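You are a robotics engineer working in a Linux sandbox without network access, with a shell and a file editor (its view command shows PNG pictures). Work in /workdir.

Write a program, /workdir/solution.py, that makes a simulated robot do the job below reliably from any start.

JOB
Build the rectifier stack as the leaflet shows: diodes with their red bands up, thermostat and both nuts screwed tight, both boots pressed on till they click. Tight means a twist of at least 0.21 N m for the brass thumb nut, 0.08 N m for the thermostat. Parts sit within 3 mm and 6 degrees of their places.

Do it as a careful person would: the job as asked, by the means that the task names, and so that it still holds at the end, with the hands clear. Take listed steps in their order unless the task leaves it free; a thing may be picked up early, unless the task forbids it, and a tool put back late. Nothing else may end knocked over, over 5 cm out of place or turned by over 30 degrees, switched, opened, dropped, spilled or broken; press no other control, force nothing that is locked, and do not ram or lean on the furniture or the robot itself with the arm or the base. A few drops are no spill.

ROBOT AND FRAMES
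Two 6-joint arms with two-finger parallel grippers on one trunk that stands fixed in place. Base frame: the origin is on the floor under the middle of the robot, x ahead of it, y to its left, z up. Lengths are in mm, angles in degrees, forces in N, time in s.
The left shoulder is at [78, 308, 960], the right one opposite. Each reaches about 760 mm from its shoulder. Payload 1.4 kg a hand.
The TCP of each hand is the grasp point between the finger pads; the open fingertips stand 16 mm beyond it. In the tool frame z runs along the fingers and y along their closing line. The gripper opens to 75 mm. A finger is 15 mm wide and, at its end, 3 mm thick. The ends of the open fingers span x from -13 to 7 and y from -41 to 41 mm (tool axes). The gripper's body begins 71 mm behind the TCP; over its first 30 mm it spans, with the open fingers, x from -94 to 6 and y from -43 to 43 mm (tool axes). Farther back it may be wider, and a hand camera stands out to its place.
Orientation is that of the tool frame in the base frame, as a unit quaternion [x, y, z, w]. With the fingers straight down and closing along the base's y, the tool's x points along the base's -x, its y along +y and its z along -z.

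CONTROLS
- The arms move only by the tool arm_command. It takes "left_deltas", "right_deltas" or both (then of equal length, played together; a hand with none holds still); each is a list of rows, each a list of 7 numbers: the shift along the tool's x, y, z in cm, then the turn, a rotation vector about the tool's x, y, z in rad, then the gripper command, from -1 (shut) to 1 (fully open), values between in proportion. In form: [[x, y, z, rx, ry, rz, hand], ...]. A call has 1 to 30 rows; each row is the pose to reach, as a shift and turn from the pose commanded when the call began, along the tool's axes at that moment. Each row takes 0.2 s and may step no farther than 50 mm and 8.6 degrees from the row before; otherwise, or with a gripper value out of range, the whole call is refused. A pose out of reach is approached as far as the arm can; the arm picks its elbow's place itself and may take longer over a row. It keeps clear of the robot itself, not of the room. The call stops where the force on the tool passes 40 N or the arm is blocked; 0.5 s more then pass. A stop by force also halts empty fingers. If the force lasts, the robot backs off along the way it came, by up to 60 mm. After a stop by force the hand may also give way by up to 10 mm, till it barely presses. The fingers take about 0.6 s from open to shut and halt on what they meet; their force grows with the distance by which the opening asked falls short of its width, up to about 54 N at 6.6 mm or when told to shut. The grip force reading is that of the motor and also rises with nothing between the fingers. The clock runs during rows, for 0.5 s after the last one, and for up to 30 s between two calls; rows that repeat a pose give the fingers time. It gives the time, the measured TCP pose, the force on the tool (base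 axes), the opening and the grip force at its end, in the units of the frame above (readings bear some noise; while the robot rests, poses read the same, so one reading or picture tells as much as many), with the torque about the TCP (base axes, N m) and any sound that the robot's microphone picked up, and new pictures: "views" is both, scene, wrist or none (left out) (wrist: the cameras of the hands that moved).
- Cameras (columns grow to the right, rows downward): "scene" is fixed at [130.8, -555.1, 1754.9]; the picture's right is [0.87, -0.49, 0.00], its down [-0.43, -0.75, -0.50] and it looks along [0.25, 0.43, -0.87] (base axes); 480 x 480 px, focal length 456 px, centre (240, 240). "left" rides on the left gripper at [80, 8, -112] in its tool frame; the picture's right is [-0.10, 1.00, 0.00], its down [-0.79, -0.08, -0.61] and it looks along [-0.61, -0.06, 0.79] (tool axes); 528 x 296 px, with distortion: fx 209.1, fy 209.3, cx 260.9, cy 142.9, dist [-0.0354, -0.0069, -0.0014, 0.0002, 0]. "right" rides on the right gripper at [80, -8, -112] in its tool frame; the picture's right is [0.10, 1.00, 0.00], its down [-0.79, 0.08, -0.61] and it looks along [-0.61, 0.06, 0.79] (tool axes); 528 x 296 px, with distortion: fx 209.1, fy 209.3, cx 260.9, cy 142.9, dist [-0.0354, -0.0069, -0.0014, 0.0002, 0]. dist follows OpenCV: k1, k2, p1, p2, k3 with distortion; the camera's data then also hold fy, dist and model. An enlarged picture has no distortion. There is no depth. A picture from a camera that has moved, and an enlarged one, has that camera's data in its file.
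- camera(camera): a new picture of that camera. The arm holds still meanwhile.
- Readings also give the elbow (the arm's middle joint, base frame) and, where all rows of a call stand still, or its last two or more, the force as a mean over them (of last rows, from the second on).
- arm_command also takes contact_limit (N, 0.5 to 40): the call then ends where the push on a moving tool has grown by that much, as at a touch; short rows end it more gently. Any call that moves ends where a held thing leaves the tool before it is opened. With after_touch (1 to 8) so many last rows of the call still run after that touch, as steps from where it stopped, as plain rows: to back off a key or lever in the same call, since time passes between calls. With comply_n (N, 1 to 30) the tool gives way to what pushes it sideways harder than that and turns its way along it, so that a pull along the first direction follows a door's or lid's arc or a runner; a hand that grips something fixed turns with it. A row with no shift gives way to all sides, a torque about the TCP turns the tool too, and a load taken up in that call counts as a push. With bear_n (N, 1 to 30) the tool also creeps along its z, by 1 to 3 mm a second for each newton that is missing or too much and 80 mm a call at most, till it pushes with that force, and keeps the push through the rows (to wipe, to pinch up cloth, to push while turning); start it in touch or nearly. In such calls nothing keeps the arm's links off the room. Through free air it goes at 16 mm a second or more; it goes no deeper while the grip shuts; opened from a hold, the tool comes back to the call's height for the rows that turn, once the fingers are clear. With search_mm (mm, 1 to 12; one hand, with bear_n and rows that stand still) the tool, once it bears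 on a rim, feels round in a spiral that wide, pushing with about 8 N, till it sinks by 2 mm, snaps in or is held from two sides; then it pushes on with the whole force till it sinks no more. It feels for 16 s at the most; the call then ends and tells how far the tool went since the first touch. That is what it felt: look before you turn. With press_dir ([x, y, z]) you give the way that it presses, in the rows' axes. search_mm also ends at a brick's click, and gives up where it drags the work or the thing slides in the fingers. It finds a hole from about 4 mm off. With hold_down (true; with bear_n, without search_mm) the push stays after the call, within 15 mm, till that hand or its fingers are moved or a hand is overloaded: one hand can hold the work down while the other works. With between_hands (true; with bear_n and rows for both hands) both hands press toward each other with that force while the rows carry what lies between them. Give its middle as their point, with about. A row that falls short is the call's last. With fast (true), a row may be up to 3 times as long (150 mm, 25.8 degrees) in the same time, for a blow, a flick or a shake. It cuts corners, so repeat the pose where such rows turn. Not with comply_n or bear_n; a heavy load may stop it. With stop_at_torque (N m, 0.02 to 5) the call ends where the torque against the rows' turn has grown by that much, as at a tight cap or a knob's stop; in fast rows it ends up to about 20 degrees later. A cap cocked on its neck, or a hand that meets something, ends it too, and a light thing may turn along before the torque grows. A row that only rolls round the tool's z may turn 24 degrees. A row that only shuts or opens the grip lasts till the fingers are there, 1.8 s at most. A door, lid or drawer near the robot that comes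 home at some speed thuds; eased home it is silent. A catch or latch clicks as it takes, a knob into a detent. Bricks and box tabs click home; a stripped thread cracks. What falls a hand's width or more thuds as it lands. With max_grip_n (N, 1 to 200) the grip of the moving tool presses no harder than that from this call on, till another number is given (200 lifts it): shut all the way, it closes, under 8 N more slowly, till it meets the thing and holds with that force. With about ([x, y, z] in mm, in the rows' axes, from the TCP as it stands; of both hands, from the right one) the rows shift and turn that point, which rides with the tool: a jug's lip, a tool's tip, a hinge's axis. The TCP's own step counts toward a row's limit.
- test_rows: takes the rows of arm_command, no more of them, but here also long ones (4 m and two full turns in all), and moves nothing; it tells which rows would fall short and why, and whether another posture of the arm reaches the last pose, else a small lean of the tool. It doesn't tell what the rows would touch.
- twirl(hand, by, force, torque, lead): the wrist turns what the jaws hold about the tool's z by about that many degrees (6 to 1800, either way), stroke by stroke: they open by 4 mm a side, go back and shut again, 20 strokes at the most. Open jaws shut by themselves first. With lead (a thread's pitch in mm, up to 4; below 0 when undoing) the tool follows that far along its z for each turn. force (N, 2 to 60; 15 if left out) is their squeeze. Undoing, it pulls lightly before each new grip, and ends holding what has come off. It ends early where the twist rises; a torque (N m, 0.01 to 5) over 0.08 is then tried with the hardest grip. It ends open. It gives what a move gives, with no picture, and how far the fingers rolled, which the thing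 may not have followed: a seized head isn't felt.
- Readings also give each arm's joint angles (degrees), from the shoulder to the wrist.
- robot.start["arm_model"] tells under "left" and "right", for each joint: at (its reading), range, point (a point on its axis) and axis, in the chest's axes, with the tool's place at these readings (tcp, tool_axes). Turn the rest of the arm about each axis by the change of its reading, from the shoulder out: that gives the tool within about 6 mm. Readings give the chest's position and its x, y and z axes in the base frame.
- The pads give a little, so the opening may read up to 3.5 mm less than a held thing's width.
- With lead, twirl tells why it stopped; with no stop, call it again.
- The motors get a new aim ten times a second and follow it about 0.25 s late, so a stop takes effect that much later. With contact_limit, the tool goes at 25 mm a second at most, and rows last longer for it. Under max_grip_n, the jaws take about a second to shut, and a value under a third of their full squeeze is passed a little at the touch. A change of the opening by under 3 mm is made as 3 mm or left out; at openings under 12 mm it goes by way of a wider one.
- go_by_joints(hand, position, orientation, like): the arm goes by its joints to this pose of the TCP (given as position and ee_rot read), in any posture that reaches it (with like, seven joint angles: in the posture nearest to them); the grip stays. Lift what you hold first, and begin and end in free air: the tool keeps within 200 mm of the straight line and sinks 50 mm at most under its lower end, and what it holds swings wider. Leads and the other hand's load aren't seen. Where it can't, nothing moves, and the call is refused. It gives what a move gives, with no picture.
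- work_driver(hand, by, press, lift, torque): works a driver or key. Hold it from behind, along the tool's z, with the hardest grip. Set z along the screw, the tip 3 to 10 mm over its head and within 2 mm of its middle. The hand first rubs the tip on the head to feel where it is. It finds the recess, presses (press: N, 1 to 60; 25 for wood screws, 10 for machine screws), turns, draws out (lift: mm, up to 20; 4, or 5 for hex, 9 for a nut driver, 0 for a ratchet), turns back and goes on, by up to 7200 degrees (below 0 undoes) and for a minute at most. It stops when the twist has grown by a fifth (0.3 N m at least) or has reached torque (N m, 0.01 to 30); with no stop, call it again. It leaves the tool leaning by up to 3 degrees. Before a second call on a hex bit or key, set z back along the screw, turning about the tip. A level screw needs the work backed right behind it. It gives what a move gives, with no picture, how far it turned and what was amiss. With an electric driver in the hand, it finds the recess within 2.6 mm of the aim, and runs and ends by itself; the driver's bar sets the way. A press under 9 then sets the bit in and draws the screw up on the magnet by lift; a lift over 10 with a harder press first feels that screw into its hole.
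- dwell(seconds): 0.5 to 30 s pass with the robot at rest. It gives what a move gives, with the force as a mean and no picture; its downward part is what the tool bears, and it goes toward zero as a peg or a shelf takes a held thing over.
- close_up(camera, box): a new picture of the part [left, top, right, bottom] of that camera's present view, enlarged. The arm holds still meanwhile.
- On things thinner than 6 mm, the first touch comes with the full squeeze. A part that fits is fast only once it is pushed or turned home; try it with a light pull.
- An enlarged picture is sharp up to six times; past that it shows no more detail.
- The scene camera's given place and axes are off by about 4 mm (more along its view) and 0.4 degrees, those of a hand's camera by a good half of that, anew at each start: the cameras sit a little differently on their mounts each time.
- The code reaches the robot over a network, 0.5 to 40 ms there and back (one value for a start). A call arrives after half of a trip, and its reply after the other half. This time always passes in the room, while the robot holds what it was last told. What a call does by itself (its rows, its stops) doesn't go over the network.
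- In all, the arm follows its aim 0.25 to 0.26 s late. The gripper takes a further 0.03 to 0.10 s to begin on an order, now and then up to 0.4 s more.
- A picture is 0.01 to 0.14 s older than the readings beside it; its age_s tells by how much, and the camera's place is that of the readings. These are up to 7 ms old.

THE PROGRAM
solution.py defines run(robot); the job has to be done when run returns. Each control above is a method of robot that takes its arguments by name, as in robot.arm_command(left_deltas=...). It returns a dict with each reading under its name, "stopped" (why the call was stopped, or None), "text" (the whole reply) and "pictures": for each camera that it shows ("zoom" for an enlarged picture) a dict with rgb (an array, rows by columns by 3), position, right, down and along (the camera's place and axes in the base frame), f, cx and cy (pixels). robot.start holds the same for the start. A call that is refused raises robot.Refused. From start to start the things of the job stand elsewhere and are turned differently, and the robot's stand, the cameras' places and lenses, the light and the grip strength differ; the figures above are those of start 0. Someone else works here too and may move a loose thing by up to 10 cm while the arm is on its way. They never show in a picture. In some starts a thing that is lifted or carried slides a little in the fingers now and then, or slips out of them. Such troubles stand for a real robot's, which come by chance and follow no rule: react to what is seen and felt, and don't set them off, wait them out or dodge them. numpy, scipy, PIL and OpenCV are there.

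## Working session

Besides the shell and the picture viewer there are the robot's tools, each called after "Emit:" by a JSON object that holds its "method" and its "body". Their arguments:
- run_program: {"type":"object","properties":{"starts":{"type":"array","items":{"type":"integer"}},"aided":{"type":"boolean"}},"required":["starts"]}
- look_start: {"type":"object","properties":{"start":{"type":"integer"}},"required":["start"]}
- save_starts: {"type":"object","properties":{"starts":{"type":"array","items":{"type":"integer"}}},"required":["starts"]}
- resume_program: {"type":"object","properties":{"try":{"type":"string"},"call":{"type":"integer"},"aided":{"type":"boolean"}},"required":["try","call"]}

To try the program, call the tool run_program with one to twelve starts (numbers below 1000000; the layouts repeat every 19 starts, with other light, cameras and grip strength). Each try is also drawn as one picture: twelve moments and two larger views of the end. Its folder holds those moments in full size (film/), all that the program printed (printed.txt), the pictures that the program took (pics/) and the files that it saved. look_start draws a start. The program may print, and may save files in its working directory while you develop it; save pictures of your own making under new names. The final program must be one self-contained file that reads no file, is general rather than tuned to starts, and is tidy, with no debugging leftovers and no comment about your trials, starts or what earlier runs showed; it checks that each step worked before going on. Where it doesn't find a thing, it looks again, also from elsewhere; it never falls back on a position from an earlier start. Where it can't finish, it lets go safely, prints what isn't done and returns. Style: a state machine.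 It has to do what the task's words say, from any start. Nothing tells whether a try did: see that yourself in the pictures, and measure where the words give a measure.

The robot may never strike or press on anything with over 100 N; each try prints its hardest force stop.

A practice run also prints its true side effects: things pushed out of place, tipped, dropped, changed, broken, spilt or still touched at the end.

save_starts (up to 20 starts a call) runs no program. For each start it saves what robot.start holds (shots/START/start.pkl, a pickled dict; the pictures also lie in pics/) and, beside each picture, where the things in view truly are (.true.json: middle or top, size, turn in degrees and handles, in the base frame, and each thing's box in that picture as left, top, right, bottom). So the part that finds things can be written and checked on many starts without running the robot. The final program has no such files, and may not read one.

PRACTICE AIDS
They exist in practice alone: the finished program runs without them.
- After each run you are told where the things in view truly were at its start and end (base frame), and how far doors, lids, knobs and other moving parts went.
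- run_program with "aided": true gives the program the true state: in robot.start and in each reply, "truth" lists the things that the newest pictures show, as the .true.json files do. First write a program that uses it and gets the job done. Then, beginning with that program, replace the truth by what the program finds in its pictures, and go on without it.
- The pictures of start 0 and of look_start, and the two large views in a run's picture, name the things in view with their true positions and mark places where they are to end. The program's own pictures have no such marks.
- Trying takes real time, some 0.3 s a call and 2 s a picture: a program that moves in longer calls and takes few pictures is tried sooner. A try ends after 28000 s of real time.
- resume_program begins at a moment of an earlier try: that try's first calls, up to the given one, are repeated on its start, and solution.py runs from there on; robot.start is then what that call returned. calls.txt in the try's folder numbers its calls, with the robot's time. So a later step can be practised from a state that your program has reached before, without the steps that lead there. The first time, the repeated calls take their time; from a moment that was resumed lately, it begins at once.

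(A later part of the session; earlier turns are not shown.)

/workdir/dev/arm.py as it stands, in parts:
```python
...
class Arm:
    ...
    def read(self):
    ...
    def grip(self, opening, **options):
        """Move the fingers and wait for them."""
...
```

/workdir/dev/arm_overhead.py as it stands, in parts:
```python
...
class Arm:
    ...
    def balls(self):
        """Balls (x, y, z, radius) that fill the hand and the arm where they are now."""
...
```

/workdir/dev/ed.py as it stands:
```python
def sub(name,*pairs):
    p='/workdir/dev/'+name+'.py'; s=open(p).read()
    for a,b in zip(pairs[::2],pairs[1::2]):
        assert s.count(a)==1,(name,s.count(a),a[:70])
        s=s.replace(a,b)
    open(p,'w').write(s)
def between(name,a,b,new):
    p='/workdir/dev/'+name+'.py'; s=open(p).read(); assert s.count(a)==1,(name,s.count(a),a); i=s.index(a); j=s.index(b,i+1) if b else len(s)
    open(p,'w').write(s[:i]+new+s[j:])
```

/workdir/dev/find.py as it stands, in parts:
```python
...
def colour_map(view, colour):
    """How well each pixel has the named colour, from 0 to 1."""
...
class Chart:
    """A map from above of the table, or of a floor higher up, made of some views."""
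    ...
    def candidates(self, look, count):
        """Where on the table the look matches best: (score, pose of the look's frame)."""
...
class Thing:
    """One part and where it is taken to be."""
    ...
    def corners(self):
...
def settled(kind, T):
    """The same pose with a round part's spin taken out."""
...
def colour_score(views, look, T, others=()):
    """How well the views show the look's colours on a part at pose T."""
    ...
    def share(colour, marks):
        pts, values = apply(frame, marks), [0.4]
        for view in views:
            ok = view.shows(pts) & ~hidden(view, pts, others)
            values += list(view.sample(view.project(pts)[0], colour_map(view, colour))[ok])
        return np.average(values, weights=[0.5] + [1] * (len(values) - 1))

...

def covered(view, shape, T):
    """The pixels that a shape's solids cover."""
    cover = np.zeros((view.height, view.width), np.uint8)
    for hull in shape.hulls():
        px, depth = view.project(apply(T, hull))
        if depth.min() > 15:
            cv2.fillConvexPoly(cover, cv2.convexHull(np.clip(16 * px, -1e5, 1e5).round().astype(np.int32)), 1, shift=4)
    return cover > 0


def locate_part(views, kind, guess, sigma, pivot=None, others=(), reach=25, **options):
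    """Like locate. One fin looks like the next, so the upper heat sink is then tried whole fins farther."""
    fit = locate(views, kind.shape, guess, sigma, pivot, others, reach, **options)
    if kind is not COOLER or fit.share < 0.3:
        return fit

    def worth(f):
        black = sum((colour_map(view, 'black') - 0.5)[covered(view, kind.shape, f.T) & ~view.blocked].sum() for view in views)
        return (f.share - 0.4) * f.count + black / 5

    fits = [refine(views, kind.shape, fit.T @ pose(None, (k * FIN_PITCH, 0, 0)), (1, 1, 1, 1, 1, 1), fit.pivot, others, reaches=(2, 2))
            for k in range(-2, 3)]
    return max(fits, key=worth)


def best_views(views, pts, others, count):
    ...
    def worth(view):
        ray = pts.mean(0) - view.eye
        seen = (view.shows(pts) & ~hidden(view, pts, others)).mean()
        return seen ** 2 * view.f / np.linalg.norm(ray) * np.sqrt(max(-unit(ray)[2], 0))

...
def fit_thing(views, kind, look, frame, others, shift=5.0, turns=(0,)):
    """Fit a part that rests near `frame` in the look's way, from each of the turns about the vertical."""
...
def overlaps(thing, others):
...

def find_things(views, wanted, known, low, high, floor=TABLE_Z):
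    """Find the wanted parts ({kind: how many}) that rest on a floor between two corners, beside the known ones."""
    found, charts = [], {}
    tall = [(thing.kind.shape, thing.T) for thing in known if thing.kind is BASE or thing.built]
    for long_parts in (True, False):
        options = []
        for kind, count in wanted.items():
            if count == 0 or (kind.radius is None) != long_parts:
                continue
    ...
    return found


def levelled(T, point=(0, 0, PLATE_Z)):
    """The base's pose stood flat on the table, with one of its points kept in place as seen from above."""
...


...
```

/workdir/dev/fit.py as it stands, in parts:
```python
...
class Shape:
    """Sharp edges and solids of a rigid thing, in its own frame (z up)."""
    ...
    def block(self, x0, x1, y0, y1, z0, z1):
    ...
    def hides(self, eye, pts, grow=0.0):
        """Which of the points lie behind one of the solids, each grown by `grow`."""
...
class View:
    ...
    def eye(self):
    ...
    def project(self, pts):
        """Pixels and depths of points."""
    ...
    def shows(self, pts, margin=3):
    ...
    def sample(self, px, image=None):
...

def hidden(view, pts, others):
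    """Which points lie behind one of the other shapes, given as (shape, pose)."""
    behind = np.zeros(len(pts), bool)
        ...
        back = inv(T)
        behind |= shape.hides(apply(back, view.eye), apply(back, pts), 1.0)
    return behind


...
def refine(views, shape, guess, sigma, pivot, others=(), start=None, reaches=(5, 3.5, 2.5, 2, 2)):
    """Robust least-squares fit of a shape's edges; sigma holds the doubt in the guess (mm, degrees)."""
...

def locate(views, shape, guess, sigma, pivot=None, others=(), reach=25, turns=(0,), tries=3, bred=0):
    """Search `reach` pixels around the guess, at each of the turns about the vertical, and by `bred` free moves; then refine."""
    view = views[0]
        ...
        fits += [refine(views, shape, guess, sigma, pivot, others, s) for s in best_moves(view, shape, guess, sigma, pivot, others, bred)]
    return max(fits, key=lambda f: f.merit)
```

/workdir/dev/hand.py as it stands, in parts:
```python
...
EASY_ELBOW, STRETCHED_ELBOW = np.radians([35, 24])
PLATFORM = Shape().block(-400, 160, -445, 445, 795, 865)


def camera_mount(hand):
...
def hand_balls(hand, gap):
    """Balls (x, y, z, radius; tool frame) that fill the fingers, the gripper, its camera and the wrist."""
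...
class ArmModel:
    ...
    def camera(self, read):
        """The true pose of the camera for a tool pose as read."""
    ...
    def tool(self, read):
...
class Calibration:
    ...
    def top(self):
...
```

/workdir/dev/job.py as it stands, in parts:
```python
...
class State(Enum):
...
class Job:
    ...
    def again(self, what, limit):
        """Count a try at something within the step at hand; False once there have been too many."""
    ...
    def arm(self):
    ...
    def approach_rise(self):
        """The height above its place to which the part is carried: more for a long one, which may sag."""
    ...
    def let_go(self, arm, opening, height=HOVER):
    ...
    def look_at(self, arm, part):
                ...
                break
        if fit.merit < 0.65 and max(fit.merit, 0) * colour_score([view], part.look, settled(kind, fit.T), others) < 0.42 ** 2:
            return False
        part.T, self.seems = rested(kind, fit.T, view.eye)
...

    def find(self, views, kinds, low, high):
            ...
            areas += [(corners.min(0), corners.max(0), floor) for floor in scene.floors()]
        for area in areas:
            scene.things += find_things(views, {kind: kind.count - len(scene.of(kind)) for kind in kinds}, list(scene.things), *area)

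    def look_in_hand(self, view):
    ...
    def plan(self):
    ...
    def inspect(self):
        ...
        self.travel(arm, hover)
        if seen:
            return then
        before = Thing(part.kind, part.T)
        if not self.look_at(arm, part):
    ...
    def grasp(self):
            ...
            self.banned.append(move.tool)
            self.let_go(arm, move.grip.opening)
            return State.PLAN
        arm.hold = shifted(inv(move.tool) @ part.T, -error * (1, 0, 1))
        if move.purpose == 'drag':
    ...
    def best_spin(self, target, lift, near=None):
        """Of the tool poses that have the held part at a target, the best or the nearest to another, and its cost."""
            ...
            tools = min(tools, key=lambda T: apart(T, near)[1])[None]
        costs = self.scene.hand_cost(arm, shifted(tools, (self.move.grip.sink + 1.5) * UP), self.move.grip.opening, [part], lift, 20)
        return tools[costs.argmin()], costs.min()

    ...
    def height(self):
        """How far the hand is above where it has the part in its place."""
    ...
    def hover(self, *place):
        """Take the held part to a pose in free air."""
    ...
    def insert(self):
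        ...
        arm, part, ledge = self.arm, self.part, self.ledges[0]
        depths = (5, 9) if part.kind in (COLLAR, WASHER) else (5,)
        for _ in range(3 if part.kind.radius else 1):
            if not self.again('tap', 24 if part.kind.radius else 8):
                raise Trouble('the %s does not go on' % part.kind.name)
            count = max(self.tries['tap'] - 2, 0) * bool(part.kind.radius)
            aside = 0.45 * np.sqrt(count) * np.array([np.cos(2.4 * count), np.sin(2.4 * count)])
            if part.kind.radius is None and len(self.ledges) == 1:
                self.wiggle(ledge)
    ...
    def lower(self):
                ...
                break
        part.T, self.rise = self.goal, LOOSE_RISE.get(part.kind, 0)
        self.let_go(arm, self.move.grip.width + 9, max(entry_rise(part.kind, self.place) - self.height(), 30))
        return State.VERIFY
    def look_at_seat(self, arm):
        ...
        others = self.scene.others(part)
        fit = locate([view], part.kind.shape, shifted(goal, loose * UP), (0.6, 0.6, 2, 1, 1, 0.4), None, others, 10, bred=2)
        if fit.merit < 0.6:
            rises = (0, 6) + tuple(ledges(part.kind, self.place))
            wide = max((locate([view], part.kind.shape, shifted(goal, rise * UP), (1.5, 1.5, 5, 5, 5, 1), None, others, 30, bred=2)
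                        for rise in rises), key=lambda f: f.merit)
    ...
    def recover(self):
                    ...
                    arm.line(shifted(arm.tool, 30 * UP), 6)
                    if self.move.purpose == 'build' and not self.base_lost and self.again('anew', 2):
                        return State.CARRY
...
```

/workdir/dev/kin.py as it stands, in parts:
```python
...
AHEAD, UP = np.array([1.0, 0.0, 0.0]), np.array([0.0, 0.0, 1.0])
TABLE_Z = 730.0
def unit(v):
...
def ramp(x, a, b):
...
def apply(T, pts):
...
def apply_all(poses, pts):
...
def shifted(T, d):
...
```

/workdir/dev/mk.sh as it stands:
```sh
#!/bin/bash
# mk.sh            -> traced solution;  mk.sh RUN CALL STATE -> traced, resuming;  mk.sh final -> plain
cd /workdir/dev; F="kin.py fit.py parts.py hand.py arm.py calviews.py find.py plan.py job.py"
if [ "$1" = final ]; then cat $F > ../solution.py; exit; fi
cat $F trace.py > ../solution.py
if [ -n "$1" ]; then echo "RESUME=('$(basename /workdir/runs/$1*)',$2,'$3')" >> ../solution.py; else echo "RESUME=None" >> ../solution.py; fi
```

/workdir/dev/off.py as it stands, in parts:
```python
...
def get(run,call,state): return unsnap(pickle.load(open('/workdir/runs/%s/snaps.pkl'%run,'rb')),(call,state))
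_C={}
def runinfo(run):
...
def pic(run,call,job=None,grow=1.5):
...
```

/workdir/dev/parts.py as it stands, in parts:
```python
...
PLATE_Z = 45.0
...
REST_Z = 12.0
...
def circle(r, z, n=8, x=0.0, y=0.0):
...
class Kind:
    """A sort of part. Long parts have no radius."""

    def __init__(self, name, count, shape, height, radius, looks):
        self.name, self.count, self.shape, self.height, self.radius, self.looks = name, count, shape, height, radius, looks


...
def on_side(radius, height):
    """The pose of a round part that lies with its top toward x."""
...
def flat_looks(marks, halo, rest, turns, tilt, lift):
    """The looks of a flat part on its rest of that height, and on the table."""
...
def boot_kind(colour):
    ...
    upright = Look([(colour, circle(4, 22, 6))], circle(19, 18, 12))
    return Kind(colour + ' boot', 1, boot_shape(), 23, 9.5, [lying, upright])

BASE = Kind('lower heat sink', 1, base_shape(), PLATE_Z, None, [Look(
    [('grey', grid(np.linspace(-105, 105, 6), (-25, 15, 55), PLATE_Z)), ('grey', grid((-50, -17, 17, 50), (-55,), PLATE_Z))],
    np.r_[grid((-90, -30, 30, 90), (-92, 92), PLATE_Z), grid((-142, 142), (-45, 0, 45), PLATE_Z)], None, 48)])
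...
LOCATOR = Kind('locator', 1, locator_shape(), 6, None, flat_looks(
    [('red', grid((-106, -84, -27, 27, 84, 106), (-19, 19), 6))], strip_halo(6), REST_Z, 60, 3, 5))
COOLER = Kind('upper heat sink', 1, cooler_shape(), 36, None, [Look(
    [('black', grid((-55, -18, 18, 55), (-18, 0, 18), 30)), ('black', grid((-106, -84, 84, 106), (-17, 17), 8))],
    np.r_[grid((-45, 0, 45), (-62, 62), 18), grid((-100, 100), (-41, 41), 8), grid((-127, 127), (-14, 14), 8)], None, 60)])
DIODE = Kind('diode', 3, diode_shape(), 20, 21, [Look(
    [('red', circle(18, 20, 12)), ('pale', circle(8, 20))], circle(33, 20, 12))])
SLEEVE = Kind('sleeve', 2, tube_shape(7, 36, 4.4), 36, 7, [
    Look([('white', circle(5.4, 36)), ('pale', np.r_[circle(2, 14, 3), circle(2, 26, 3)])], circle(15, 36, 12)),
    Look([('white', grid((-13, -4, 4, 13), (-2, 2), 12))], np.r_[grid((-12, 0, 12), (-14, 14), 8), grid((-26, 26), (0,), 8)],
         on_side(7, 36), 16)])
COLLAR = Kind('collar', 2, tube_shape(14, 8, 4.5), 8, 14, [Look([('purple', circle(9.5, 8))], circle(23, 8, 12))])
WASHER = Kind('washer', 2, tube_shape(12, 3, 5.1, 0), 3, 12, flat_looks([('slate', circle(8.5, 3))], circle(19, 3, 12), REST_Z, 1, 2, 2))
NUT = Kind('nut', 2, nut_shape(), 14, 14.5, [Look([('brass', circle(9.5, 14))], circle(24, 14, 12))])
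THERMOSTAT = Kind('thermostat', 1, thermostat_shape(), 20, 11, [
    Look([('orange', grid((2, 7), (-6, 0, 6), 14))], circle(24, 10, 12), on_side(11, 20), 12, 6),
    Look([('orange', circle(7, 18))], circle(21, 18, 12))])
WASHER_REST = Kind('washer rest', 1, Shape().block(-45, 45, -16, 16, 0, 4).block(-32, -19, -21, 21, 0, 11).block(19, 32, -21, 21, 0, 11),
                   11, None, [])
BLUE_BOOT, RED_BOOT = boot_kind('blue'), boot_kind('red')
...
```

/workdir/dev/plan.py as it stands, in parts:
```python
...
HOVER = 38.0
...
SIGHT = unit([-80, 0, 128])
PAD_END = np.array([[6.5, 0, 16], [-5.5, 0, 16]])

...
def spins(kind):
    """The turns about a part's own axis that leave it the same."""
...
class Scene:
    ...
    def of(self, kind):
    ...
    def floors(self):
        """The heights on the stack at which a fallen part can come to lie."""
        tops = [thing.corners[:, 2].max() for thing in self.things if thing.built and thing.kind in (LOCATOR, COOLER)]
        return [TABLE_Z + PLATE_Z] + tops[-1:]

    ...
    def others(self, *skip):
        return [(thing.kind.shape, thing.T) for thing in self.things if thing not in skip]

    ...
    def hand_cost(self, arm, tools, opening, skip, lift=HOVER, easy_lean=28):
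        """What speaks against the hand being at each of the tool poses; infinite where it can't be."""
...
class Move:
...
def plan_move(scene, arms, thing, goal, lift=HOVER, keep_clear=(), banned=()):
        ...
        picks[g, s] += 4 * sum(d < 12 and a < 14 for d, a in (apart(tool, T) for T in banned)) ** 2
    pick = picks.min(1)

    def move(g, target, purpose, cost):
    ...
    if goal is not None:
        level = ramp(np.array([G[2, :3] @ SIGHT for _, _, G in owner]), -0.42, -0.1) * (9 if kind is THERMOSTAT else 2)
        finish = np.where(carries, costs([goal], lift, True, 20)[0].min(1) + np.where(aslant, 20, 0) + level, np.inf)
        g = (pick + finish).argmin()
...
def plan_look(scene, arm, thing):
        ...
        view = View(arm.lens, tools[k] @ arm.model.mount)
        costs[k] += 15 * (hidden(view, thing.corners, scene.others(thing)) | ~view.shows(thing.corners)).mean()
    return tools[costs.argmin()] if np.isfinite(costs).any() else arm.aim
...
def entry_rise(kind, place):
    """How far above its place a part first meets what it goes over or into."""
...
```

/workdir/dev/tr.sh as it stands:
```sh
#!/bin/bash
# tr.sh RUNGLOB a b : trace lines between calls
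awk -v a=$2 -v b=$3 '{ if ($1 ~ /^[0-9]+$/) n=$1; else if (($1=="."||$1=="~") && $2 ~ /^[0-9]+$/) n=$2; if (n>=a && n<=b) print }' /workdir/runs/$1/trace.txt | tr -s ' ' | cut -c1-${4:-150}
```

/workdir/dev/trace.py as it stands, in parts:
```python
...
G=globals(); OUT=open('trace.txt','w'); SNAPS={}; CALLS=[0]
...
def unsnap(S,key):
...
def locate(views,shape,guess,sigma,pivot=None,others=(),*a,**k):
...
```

```bash
cd /workdir/dev; cat > t_tint.py <<'E'
exec(open('/workdir/dev/off.py').read())
import collections
TINTS={DIODE:('red','pale'),SLEEVE:('pale',),COLLAR:('purple',),WASHER:('slate','grey'),NUT:('brass',),THERMOSTAT:('orange',),BLUE_BOOT:('blue',),RED_BOOT:('red',)}
def tinted(view,kind,T,others):
    pts=np.vstack([circle(0.7*kind.radius,z*kind.height) for z in (0.3,0.6,0.9)]); pts=apply(T,pts)
    ok=view.shows(pts)&~hidden(view,pts,others); px=view.project(pts)[0]
    return np.max([view.sample(px,colour_map(view,c)) for c in TINTS[kind]],0)[ok].mean() if ok.any() else -1, ok.sum()
R=collections.defaultdict(list)
for d in sorted(glob.glob('/workdir/runs/03[789]_*')):
    run=os.path.basename(d)
    try: P,L,S=runinfo(run)
    except Exception as e: print(run,e); continue
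    ks=[k for k in S if k[0]!='mat']
    for a,b in zip(ks,ks[1:]):
        if a[1] not in('ALIGN','INSPECT','VERIFY'): continue
        ps=[n for n in P if a[0]<n<=b[0]]
        if not ps: continue
        j0=unsnap(S,a); j=unsnap(S,b)
        if j0.part is None or j0.part.kind not in TINTS: continue
        part=j.part if j.part is not None and j.part.kind is j0.part.kind else [t for t in j.scene.of(j0.part.kind) if t.place is j0.place or np.allclose(t.T,j0.goal,atol=8)][0]
        v=pic(run,ps[-1],j); t,n=tinted(v,part.kind,part.T,j.scene.others(part) if a[1]!='ALIGN' else ())
        R[(part.kind.name,a[1])].append((round(float(t),2),run[-3:],ps[-1]))
    del _C[run]
for k in sorted(R):
    v=sorted(R[k]); print(k,len(v),'med',v[len(v)//2][0],'low',' '.join('%.2f(%s:%d)'%x for x in v[:4]))
E
timeout 550 python3 t_tint.py
```

```text
('blue boot', 'ALIGN') 2 med 0.91 low 0.91(113:868) 0.91(116:873)
('blue boot', 'INSPECT') 19 med 0.0 low -1.00(119:642) -1.00(119:656) -1.00(119:677) -1.00(119:684)
('blue boot', 'VERIFY') 4 med 1.0 low 0.97(116:880) 1.00(113:875) 1.00(113:887) 1.00(116:893)
('collar', 'ALIGN') 37 med 0.98 low 0.00(123:571) 0.53(116:468) 0.58(116:477) 0.59(116:486)
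('collar', 'INSPECT') 23 med 1.0 low -1.00(123:633) 0.00(123:617) 0.00(123:626) 0.00(123:649)
('collar', 'VERIFY') 10 med 1.0 low 0.00(123:582) 1.00(111:490) 1.00(111:510) 1.00(113:643)
('diode', 'ALIGN') 19 med 0.94 low 0.44(116:308) 0.50(119:310) 0.83(119:290) 0.86(113:495)
('diode', 'INSPECT') 24 med 0.92 low 0.00(111:277) 0.00(116:276) 0.42(116:300) 0.47(119:301)
('diode', 'VERIFY') 18 med 0.99 low 0.48(119:317) 0.81(110:310) 0.83(111:336) 0.86(119:297)
('nut', 'ALIGN') 9 med 0.85 low 0.63(113:778) 0.80(113:725) 0.81(119:550) 0.84(116:747)
('nut', 'INSPECT') 6 med 0.92 low 0.54(116:738) 0.75(113:769) 0.78(113:717) 0.92(116:681)
('nut', 'VERIFY') 15 med 0.9 low 0.33(113:785) 0.64(119:557) 0.75(116:786) 0.77(116:697)
('red boot', 'ALIGN') 2 med 1.0 low 1.00(113:900) 1.00(116:923)
('red boot', 'INSPECT') 3 med 1.0 low 0.99(116:897) 1.00(113:892) 1.00(116:914)
('red boot', 'VERIFY') 4 med 1.0 low 1.00(113:907) 1.00(113:920) 1.00(116:930) 1.00(116:942)
('sleeve', 'ALIGN') 14 med 0.97 low 0.90(116:185) 0.91(113:371) 0.94(123:193) 0.96(119:169)
('sleeve', 'INSPECT') 15 med 1.0 low 0.94(119:184) 0.95(114:300) 0.96(123:212) 0.97(113:363)
('sleeve', 'VERIFY') 14 med 1.0 low -1.00(111:198) -1.00(114:321) 1.00(110:192) 1.00(110:216)
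('thermostat', 'ALIGN') 40 med 0.64 low 0.14(119:123) 0.21(123:143) 0.45(111:116) 0.53(113:258)
('thermostat', 'INSPECT') 16 med 0.67 low 0.37(114:191) 0.42(114:152) 0.42(114:178) 0.44(114:165)
('thermostat', 'VERIFY') 16 med 0.75 low 0.00(105:315) 0.18(119:130) 0.21(111:123) 0.22(116:123)
('washer', 'ALIGN') 8 med 1.0 low 0.88(111:601) 0.91(111:529) 0.99(116:664) 1.00(113:676)
('washer', 'INSPECT') 12 med 1.0 low 0.45(111:615) 1.00(111:512) 1.00(111:520) 1.00(111:540)
('washer', 'VERIFY') 8 med 1.0 low 0.05(111:610) 1.00(111:538) 1.00(113:687) 1.00(113:715)
```

```bash
cd /workdir/runs; python3 ../dev/sheet.py 3 0.42 039*116/o0300_look_at.jpg 039*116/o0276_look_at.jpg 039*119/o0317_look_at_seat.jpg 03*111/o0610_*.jpg 039*113/o0785_look_at_seat.jpg 039*119/o0123_look_in_hand.jpg; ls 03*111/o0610*
```

```text
037_start111/o0610_look_at_base.jpg
037_start111/o0610_verify.jpgTraceback (most recent call last):
  File "/workdir/runs/../dev/sheet.py", line 13, in <module>
    sheet(sys.argv[3:],int(sys.argv[1]),scale=float(sys.argv[2]),labels=[f.split('/')[-1] for f in sys.argv[3:]])
    ~~~~~^^^^^^^^^^^^^^^^^^^^^^^^^^^^^^^^^^^^^^^^^^^^^^^^^^^^^^^^^^^^^^^^^^^^^^^^^^^^^^^^^^^^^^^^^^^^^^^^^^^^^^^^
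  File "/workdir/runs/../dev/sheet.py", line 4, in sheet
    ims=[Image.open(i) if isinstance(i,str) else (i if isinstance(i,Image.Image) else Image.fromarray(i)) for i in ims]
         ~~~~~~~~~~^^^
    fp = builtins.open(filename, "rb")
FileNotFoundError: [Errno 2] No such file or directory: '039*113/o0785_look_at_seat.jpg'
```

View /tmp/a.png

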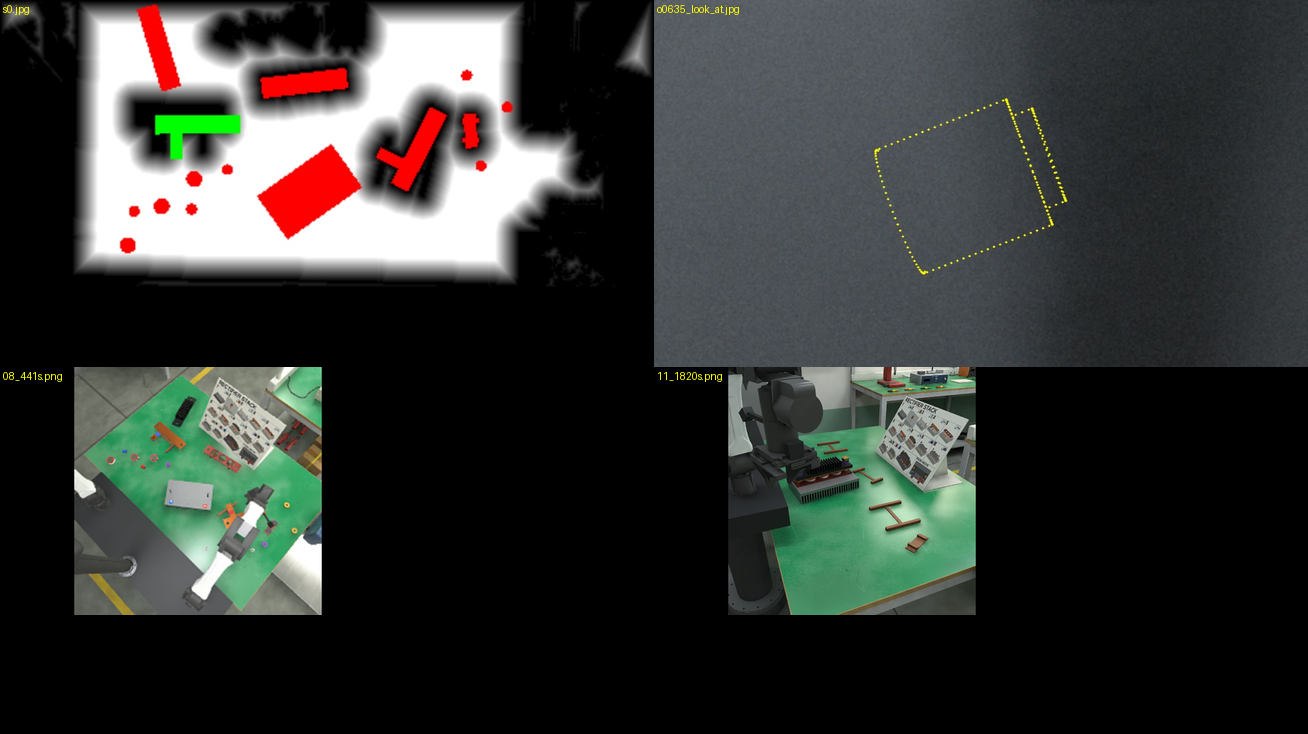

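```bash
cd /workdir/runs; python3 ../dev/sheet.py 3 0.42 039*116/o0300_look_at.jpg 039*116/o0276_look_at.jpg 039*119/o0317_look_at_seat.jpg 037*111/o0610_verify.jpg $(ls 0*113/o0785_* | tail -1) 039*119/o0123_look_in_hand.jpg
```

```text
(no output)
```

View /tmp/a.png

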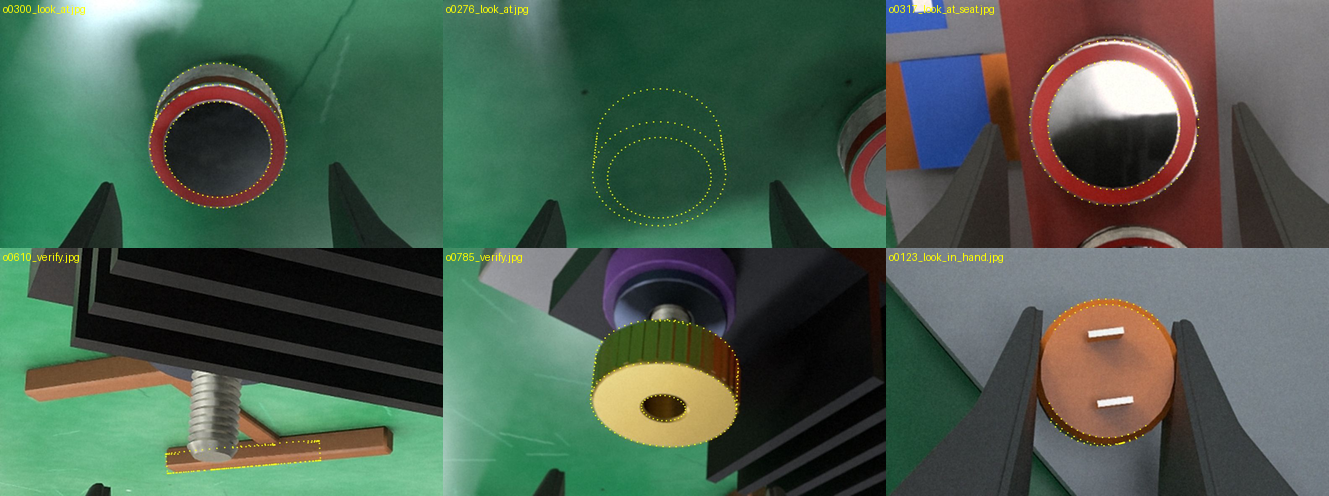

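```bash
cd /workdir/runs; for s in 119 123 114 116; do echo $s; grep -h "^   at\|^   found" 039*$s/trace.txt | cut -c1-420; done
```

```text
119
   found lowerh[342,-158]0.00 locato[542,-129]0.87 upperb[433,-661]0.82 lowerb[558,225]0.75 upperh[632,131]0.66 collar[615,-527]0.86 collar[387,-334]0.82 diode[503,392]0.82 nut[274,-454]0.80 nut[208,-361]0.76 sleeve[369,-381]0.74 redboo[256,155]0.74 diode[214,362]0.74 thermo[651,-322]0.72 washer[526,-558]0.70 bluebo[174,19]0.70 diode[446,-26]0.69 sleeve[596,-345]0.67 washer[479,-582]0.64 washer[503,-570]0.00 MISSING 
   at [385 -98 784] lying 0.64
   at [404 -96 775]  0.52
   at [383 -96 784] lying 0.50
   at [403 -96 775]  0.51
   at [405 -97 775]  0.49
   at [389 -96 784] lying 0.49
   at [379 -96 784] lying 0.61
   at [388 -98 784] lying 0.62
   found lowerh[342,-157]0.00 locato[342,-157]0.87 upperb[342,-157]0.82 lowerb[342,-157]0.75 upperh[342,-157]0.66 collar[246,-171]0.86 collar[438,-143]0.82 diode[290,-164]0.82 nut[246,-171]0.80 nut[438,-143]0.76 sleeve[438,-143]0.74 diode[395,-149]0.74 thermo[335,-104]0.72 washer[438,-143]0.70 diode[342,-157]0.69 sleeve[246,-171]0.67 washer[246,-171]0.64 washer[503,-570]0.00 redboo[257,155]0.75 bluebo[175,19]0.71 MIS
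   at [385 -97 784] lying 0.56
   at [385 -96 784] lying 0.52
   at [389 -98 784] lying 0.55
   found lowerh[342,-157]0.00 locato[342,-157]0.87 upperb[342,-157]0.82 lowerb[342,-157]0.75 upperh[342,-157]0.66 collar[246,-170]0.86 collar[438,-143]0.82 diode[290,-164]0.82 nut[246,-170]0.80 nut[438,-143]0.76 sleeve[438,-143]0.74 diode[395,-149]0.74 thermo[335,-104]0.72 washer[438,-143]0.70 diode[342,-157]0.69 sleeve[246,-170]0.67 washer[246,-170]0.64 washer[503,-570]0.00 bluebo[174,20]0.75 redboo[257,155]0.74 MIS
   at [387 -98 784] lying 0.63
   at [383 -117 784] lying 0.54
   at [375 -104 784] lying 0.50
   at [375 -104 784] lying 0.50
123
   found lowerh[521,99]0.00 locato[645,29]0.86 lowerb[515,400]0.74 upperb[602,-348]0.73 upperh[783,366]0.67 nut[409,-397]0.85 collar[531,-168]0.80 diode[340,463]0.79 sleeve[266,-237]0.79 nut[425,-292]0.79 diode[374,41]0.73 sleeve[450,-125]0.73 collar[706,-288]0.73 diode[655,194]0.72 redboo[728,431]0.67 thermo[393,-150]0.64 bluebo[596,508]0.64 washer[528,-428]0.56 washer[476,-424]0.53 washer[502,-426]0.00 MISSING []
   at [667 366 731]  0.64
   at [661 365 733]  0.70
   at [521 30 730]  0.57
   at [486 -130 730]  0.50
   at [482 -2 775]  0.71
   at [477 -13 775]  0.62
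   at [360 97 841]  0.45
   found lowerh[403,34]0.00 locato[403,34]0.86 lowerb[403,34]0.74 upperb[403,34]0.73 collar[372,126]0.80 diode[386,84]0.79 sleeve[433,-59]0.79 diode[420,-17]0.73 sleeve[372,126]0.73 diode[403,34]0.72 thermo[353,17]0.64 washer[502,-426]0.00 upperh[403,34]0.70 nut[426,-292]0.84 nut[407,-397]0.81 bluebo[597,507]0.73 redboo[730,430]0.64 washer[526,-427]0.60 washer[475,-423]0.50 MISSING [collar]
   found lowerh[403,34]0.00 locato[403,34]0.86 lowerb[403,34]0.74 upperb[403,34]0.73 collar[373,126]0.80 diode[387,84]0.79 sleeve[434,-58]0.79 diode[420,-17]0.73 sleeve[373,126]0.73 diode[403,34]0.72 thermo[353,17]0.64 washer[502,-426]0.00 upperh[403,34]0.70 nut[410,-396]0.81 nut[423,-292]0.80 redboo[730,430]0.75 bluebo[618,507]0.71 washer[526,-428]0.61 washer[475,-423]0.51 MISSING [collar]
   found lowerh[403,33]0.00 locato[403,33]0.86 lowerb[403,33]0.74 upperb[403,33]0.73 collar[373,125]0.80 diode[387,84]0.79 sleeve[434,-59]0.79 diode[420,-17]0.73 sleeve[373,125]0.73 diode[403,33]0.72 thermo[353,17]0.64 washer[502,-426]0.00 upperh[403,33]0.70 nut[409,-398]0.83 nut[425,-292]0.79 redboo[731,430]0.75 bluebo[617,506]0.72 washer[527,-427]0.56 washer[475,-423]0.53 MISSING [collar]
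   found lowerh[403,33]0.00 locato[403,33]0.86 lowerb[403,33]0.74 upperb[403,33]0.73 collar[373,125]0.80 diode[386,84]0.79 sleeve[433,-59]0.79 diode[419,-17]0.73 sleeve[373,125]0.73 diode[403,33]0.72 thermo[352,17]0.64 washer[502,-426]0.00 upperh[403,33]0.70 nut[426,-292]0.83 nut[407,-396]0.80 bluebo[597,507]0.73 redboo[732,430]0.62 washer[526,-427]0.61 washer[478,-424]0.53 MISSING [collar]
114
   found lowerh[507,60]0.00 locato[678,58]0.88 upperb[504,-244]0.77 upperh[772,440]0.70 lowerb[590,383]0.53 collar[355,18]0.87 diode[352,158]0.85 collar[460,-407]0.85 sleeve[249,-204]0.80 nut[615,-475]0.79 diode[353,433]0.78 diode[425,347]0.75 bluebo[347,495]0.74 sleeve[392,-375]0.73 redboo[344,365]0.71 washer[527,-380]0.67 nut[699,-370]0.67 washer[579,-380]0.66 thermo[714,-264]0.64 washer[553,-380]0.00 MISSING []
   at [712 -257 740] lying 0.45
   at [710 -254 740] lying 0.65
   at [717 -243 724]  0.43
   at [712 -256 741] lying 0.45
   at [702 -247 740] lying 0.61
   at [581 373 744]  0.51
   at [571 339 743]  0.66
116
   found lowerh[387,-77]0.00 upperb[369,-414]0.83 locato[659,-53]0.82 upperh[753,352]0.70 lowerb[569,237]0.66 collar[638,-592]0.88 nut[712,-460]0.85 collar[445,-562]0.85 diode[503,405]0.81 nut[374,-548]0.79 diode[309,182]0.78 bluebo[413,265]0.74 redboo[629,122]0.74 sleeve[448,-244]0.72 sleeve[638,-278]0.72 thermo[592,-211]0.71 diode[234,321]0.69 washer[534,-559]0.60 washer[583,-541]0.54 washer[559,-550]0.00 MISSING [
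   at [380 147 729]  0.84
   at [645 325 732]  0.71
```

```bash
cd /workdir/dev; cp job.py job_v4.py; cat > /tmp/e.py <<'E'
exec(open('/workdir/dev/ed.py').read())
sub('fit','''def hidden(view, pts, others):
    """Which points lie behind one of the other shapes, given as (shape, pose)."""''','''def hidden(eye, pts, others):
    """Which points lie behind one of the other shapes, given as (shape, pose)."""''',
'shape.hides(apply(back, view.eye), apply(back, pts), 1.0)','shape.hides(apply(back, eye), apply(back, pts), 1.0)',
'~hidden(view, pts, others)','~hidden(view.eye, pts, others)',
'''tries=3, bred=0):
    """Search `reach` pixels around the guess, at each of the turns about the vertical, and by `bred` free moves; then refine."""''',
'''tries=3, bred=0, trust=None):
    """Search `reach` pixels around the guess, at each of the turns about the vertical, and by `bred` free moves; then refine.

    `trust` gives a weight from 0 to 1 for each pose found.
    """''',
'''    return max(fits, key=lambda f: f.merit)''','''    for fit in fits if trust else ():
        fit.share *= trust(fit.T)
    return max(fits, key=lambda f: f.merit)''')
sub('parts','''    """A sort of part. Long parts have no radius."""

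    def __init__(self, name, count, shape, height, radius, looks):
        self.name, self.count, self.shape, self.height, self.radius, self.looks = name, count, shape, height, radius, looks
''','''    """A sort of part. Long parts have no radius; round ones have tints, the colours that they show from any side."""

    def __init__(self, name, count, shape, height, radius, looks, tints=()):
        self.name, self.count, self.shape, self.height, self.radius = name, count, shape, height, radius
        self.looks, self.tints = looks, tints
''',
"23, 9.5, [lying, upright])","23, 9.5, [lying, upright], (colour,))",
"('pale', circle(8, 20))], circle(33, 20, 12))])","('pale', circle(8, 20))], circle(33, 20, 12))], ('red', 'pale', 'black'))",
"on_side(7, 36), 16)])","on_side(7, 36), 16)], ('pale',))",
"circle(23, 8, 12))])","circle(23, 8, 12))], ('purple',))",
"12, flat_looks([('slate', circle(8.5, 3))], circle(19, 3, 12), REST_Z, 1, 2, 2))","12,\n              flat_looks([('slate', circle(8.5, 3))], circle(19, 3, 12), REST_Z, 1, 2, 2), ('slate', 'grey'))",
"circle(24, 14, 12))])","circle(24, 14, 12))], ('brass',))",
"circle(21, 18, 12))])\nWASHER_REST","circle(21, 18, 12))], ('orange', 'copper'))\nWASHER_REST")
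sub('find','''ok = view.shows(pts) & ~hidden(view, pts, others)''','''ok = view.shows(pts) & ~hidden(view.eye, pts, others)''',
'(view.shows(pts) & ~hidden(view, pts, others)).mean()','(view.shows(pts) & ~hidden(view.eye, pts, others)).mean()',
'''def covered(view''','''def tint_weight(views, kind, others, T):
    """From a half to 1, as the views show the tints of a part at pose T."""
    if not kind.tints:
        return 1.0
    pts, values = apply(T, np.vstack([circle(0.7 * kind.radius, z * kind.height) for z in (0.3, 0.6, 0.9)])), [0.15]
    for view in views:
        px = view.project(pts)[0]
        tinted = np.max([view.sample(px, colour_map(view, colour)) for colour in kind.tints], 0)
        values += list(tinted[view.shows(pts) & ~hidden(view.eye, pts, others)])
    return 0.5 + 0.5 * ramp(np.mean(values), 0.03, 0.28)


def covered(view''',
'''    """Like locate. One fin looks like the next, so the upper heat sink is then tried whole fins farther."""
    fit = locate(views, kind.shape, guess, sigma, pivot, others, reach, **options)
    if kind is not COOLER or fit.share < 0.3:''','''    """Like locate, with the part's tints. One fin looks like the next, so the upper heat sink is also tried whole fins farther."""
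    fit = locate(views, kind.shape, guess, sigma, pivot, others, reach, trust=partial(tint_weight, views, kind, others), **options)
    if kind is not COOLER or fit.share < 0.3 or sigma[0] < 1:''')
between('find','def find_things(','def levelled(','''def find_things(views, wanted, known, areas):
    """Find the wanted parts ({kind: how many}) beside the known ones, in areas given by two corners and a floor."""
    found = []
    tall = [(thing.kind.shape, thing.T) for thing in known if thing.kind is BASE or thing.built]
    for long_parts in (True, False):
        kinds = [kind for kind, count in wanted.items() if count and (kind.radius is None) == long_parts]
        options = []
        for low, high, floor in areas if kinds else ():
            chart = Chart(views, low, high, 4 if long_parts else 2.5, tall, floor)
            for kind, look in ((kind, look) for kind in kinds for look in kind.looks):
                frames = [frame for score, frame in chart.candidates(look, 12)
                          if score > 0.2 and not overlaps(Thing(kind, frame @ look.rest), known + found)]
                turns = (0, 60, 120, 180, 240, 300) if look.rest[2, 2] < 0.5 else (0,)
                things = [fit_thing(views, kind, look, frame, tall, turns=turns) for frame in frames[:wanted[kind] + 2]]
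                least = 0.42 if floor == TABLE_Z else 0.68 if kind in (BLUE_BOOT, RED_BOOT) else 0.52
                options += [thing for thing in things if thing and thing.quality > least]
        for thing in sorted(options, key=lambda thing: -thing.quality):
            if sum(other.kind is thing.kind for other in found) < wanted[thing.kind] and not overlaps(thing, known + found):
                found.append(thing)
    return found


''')
sub('plan','''        tops = [thing.corners[:, 2].max() for thing in self.things if thing.built and thing.kind in (LOCATOR, COOLER)]
        return [TABLE_Z + PLATE_Z] + tops[-1:]''','''        built = sorted((thing for thing in self.things if thing.built and thing.kind.radius is None), key=lambda thing: thing.T[2, 3])
        return [TABLE_Z + PLATE_Z] + [top.T[2, 3] + box[5] for top in built[-1:] for box in top.kind.shape.boxes[:1 + (top.kind is COOLER)]]''',
'''        return [(thing.kind.shape, thing.T) for thing in self.things if thing not in skip]''','''        """What can hide a part from a camera, as (shape, pose)."""
        return [(thing.kind.shape, thing.T) for thing in self.things if thing not in skip] + [(DECK, np.eye(4))]''',
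'hidden(view, thing.corners','hidden(view.eye, thing.corners',
'''        level = ramp(np.array([G[2, :3] @ SIGHT for _, _, G in owner]), -0.42, -0.1) * (9 if kind is THERMOSTAT else 2)
''','''        level = ramp(np.array([G[2, :3] @ SIGHT for _, _, G in owner]), -0.55, -0.25) * (14 if kind in FINE_FITS else 3 if kind.radius else 1.5)
''',
'''PAD_END = np''','''FINE_FITS = (THERMOSTAT, SLEEVE, COLLAR, WASHER, NUT)
PAD_END = np''',
'''    pick = picks.min(1)
''','''    for g, (arm, _, G) in enumerate(owner):
        if np.isfinite(picks[g]).any():
            eyes = apply_all(thing.T @ spins(kind) @ G, arm.model.mount[None, :3, 3])[:, 0] + HOVER * UP
            picks[g] += 6 * DECK.hides(thing.middle, eyes, 3.0)
    pick = picks.min(1)
''')
sub('hand','''795, 865)
''','''795, 865)
DECK = Shape().block(-400, 150, -435, 435, 795, 860)
''')
sub('job','''        for area in areas:
            scene.things += find_things(views, {kind: kind.count - len(scene.of(kind)) for kind in kinds}, list(scene.things), *area)
''','''        scene.things += find_things(views, {kind: kind.count - len(scene.of(kind)) for kind in kinds}, scene.things, areas)
''',
'''        if fit.merit < 0.65 and max(fit.merit, 0) * colour_score([view], part.look, settled(kind, fit.T), others) < 0.42 ** 2:
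''','''        if fit.merit < 0.3 or fit.merit < 0.65 and fit.merit * colour_score([view], part.look, settled(kind, fit.T), others) < 0.42 ** 2:
''',
'''        if seen:
            return then
''','''        if seen or DECK.hides(arm.model.camera(arm.read())[:3, 3], part.corners).mean() > 0.5:
            return then
''',
'''        costs = self.scene.hand_cost(arm, shifted(tools, (self.move.grip.sink + 1.5) * UP), self.move.grip.opening, [part], lift, 20)
''','''        opening, balls = self.move.grip.opening, hand_balls(arm.hand, self.move.grip.opening)
        sink = max(Thing(part.kind, target).corners[:, 2].min() - (apply_all(tools, balls[:, :3])[..., 2] - balls[:, 3]).min(), 0)
        costs = self.scene.hand_cost(arm, shifted(tools, (sink + 1.5) * UP), opening, [part], lift, 20)
''',
'''24 if part.kind.radius else 8):''','''15 if part.kind.radius else 8):''',
'''            aside = 0.45 * np.sqrt(count) * np.array([np.cos(2.4 * count), np.sin(2.4 * count)])
''','''            aside = np.sqrt(count) * (0.65 * np.cos(2.4 * count) * sight + 0.4 * np.sin(2.4 * count) * np.cross(UP, sight))[:2]
''',
'''        depths = (5, 9) if part.kind in (COLLAR, WASHER) else (5,)
''','''        depths = (5, 9) if part.kind in (COLLAR, WASHER) else (5,)
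        sight = unit(SIGHT @ arm.hold[:3, :3] * (1, 1, 0))
''',
'''self.again('anew', 2)''','''self.again('anew', 1)''',
'''                break
        part.T, self.rise = self.goal''','''                break
        entry = entry_rise(part.kind, self.place)
        if part.kind.radius and self.height() > max(entry - 10, end + 5) and self.again('held up', 3):
            self.ledges = [entry]
            self.hover(entry + 7)
            return State.ALIGN
        part.T, self.rise = self.goal''',
'max(entry_rise(part.kind, self.place) - self.height(), 30))','max(entry - self.height(), 30))',
'''        fit = locate([view], part.kind.shape, shifted(goal, loose * UP)''','''        fit = locate_part([view], part.kind, shifted(goal, loose * UP)''',
'''max((locate([view], part.kind.shape, shifted(goal, rise * UP)''','''max((locate_part([view], part.kind, shifted(goal, rise * UP)''')
E
python3 /tmp/e.py; head -22 kin.py; grep -n "sigma\[0\] < 1" find.py; cd ../runs; ../dev/tr.sh '039*114' 88 100 200
```

```text
import copy
from collections import Counter
from enum import Enum, auto

import cv2
import numpy as np
from scipy.spatial.transform import Rotation

# ---------------------------------------------------------------- geometry

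AHEAD, UP = np.array([1.0, 0.0, 0.0]), np.array([0.0, 0.0, 1.0])
TABLE_Z = 730.0


def unit(v):
    v = np.asarray(v, float)
    return v / np.linalg.norm(v)


def ramp(x, a, b):
    return np.clip((x - a) / (b - a), 0, 1)

212:    if kind is not COOLER or fit.share < 0.3 or sigma[0] < 1:
 ~ 89 calibrate 0.76/0.77 n304 d [0.83 -1.0 -0.33] r [-0.07 -0.09 -0.16]
 ~ 91 calibrate 0.85/0.86 n264 d [-0.53 -0.10 -0.89] r [-0.04 0.16 0.20]
 . 93 r grip z 939.3 lag [0.61 -0.24 -0.66] [-0.10 -0.00 -0.00] F [1 1 1] tq -0.01 gap 70.1 
 . 95 r grip z 939.3 lag [0.41 -0.04 -0.66] [-0.10 -0.00 -0.00] F [-1 0 -1] tq -0.02 gap 20.3 
 ~ 96 measure_fingers 0.67/0.70 n277 d [2.0 1.7 -6.5] r [-0.20 -0.03 -0.01]
97 SURVEY 
 found lowerh[507,60]0.00 locato[678,58]0.88 upperb[504,-244]0.77 upperh[772,440]0.70 lowerb[590,383]0.53 collar[355,18]0.87 diode[352,158]0.85 collar[460,-407]0.85 sleeve[249,-204]0.80 nut[615,-475]0
 cpu 24.2
97 SITE_BASE 
 base [507 60 730] -100.0 [-1 [-200.0 -25.0 0.00]]
97 PLAN collar
 move relay left lean 9 w 28 cost 4.0 from [355 18 730] r 408 to [450 260 730]
97 INSPECT collar
 . anchor 98 was [0.42 -0.48 0.14] now [0.00 0.10 0.40] 
 ~ 100 look_at 0.05/0.10 n134 d [-4.4 -7.4 0.60] r [0.03 -0.07 -0.02]
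 ~ 100 look_at 0.62/0.72 n134 d [-27.9 -22.7 -0.92] r [0.11 -0.13 -0.07]
100 PLAN collar
 move relay right lean 10 w 28 cost 4.0 from [327 -4 730] r 398 to [370 -500 730]
100 INSPECT collar
 . anchor 102 was [0.34 0.29 -0.51] now [-0.10 -0.40 0.60] 
```

```bash
cd /workdir/dev; cat > /tmp/e.py <<'E'
exec(open('/workdir/dev/ed.py').read())
sub('kin','from enum import Enum, auto\n','from enum import Enum, auto\nfrom functools import partial\n')
sub('job','''        if seen or DECK.hides(arm.model.camera(arm.read())[:3, 3], part.corners).mean() > 0.5:
            return then
''','''        self.seems *= seen
        if seen or DECK.hides(arm.model.camera(arm.read())[:3, 3], part.corners).mean() > 0.5:
            return then
''','''            self.let_go(arm, move.grip.opening)
            return State.PLAN
''','''            self.let_go(arm, move.grip.opening)
            return State.PLAN if len(self.banned) % 2 else State.SEARCH
''')
E
python3 /tmp/e.py; cat > /tmp/t.py <<'E'
exec(open('/workdir/dev/off.py').read())
import time
run='039_start119'; P,L,S=runinfo(run)
k=[k for k in S if k[1]=='PLAN' and k[0]>600][0]; print(k)
j=get(run,*k); t=time.time(); print(j.plan(), time.time()-t); m=j.move; print(m.purpose,m.cost,m.arm.hand,m.tool.round(2), DECK.hides((shifted(m.tool,HOVER*UP)@m.arm.model.mount)[:3,3],j.part.corners).mean())
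run='039_start114'; P,L,S=runinfo(run)
k=[k for k in S if k[1]=='SET_DOWN'][-1]; j=get(run,*k); print(k,j.best_spin(j.goal,j.approach_rise())[1])
E
python3 /tmp/t.py; ./mk.sh
```

```text
(633, 'PLAN')
State.INSPECT 12.471469640731812
relay 20.84210221424063 right [[ -0.85   0.22  -0.47 182.98]
 [  0.19   0.98   0.1   29.15]
 [  0.48  -0.01  -0.87 749.23]
 [  0.     0.     0.     1.  ]] 0.0
(367, 'SET_DOWN') 1.3149711806459372
```

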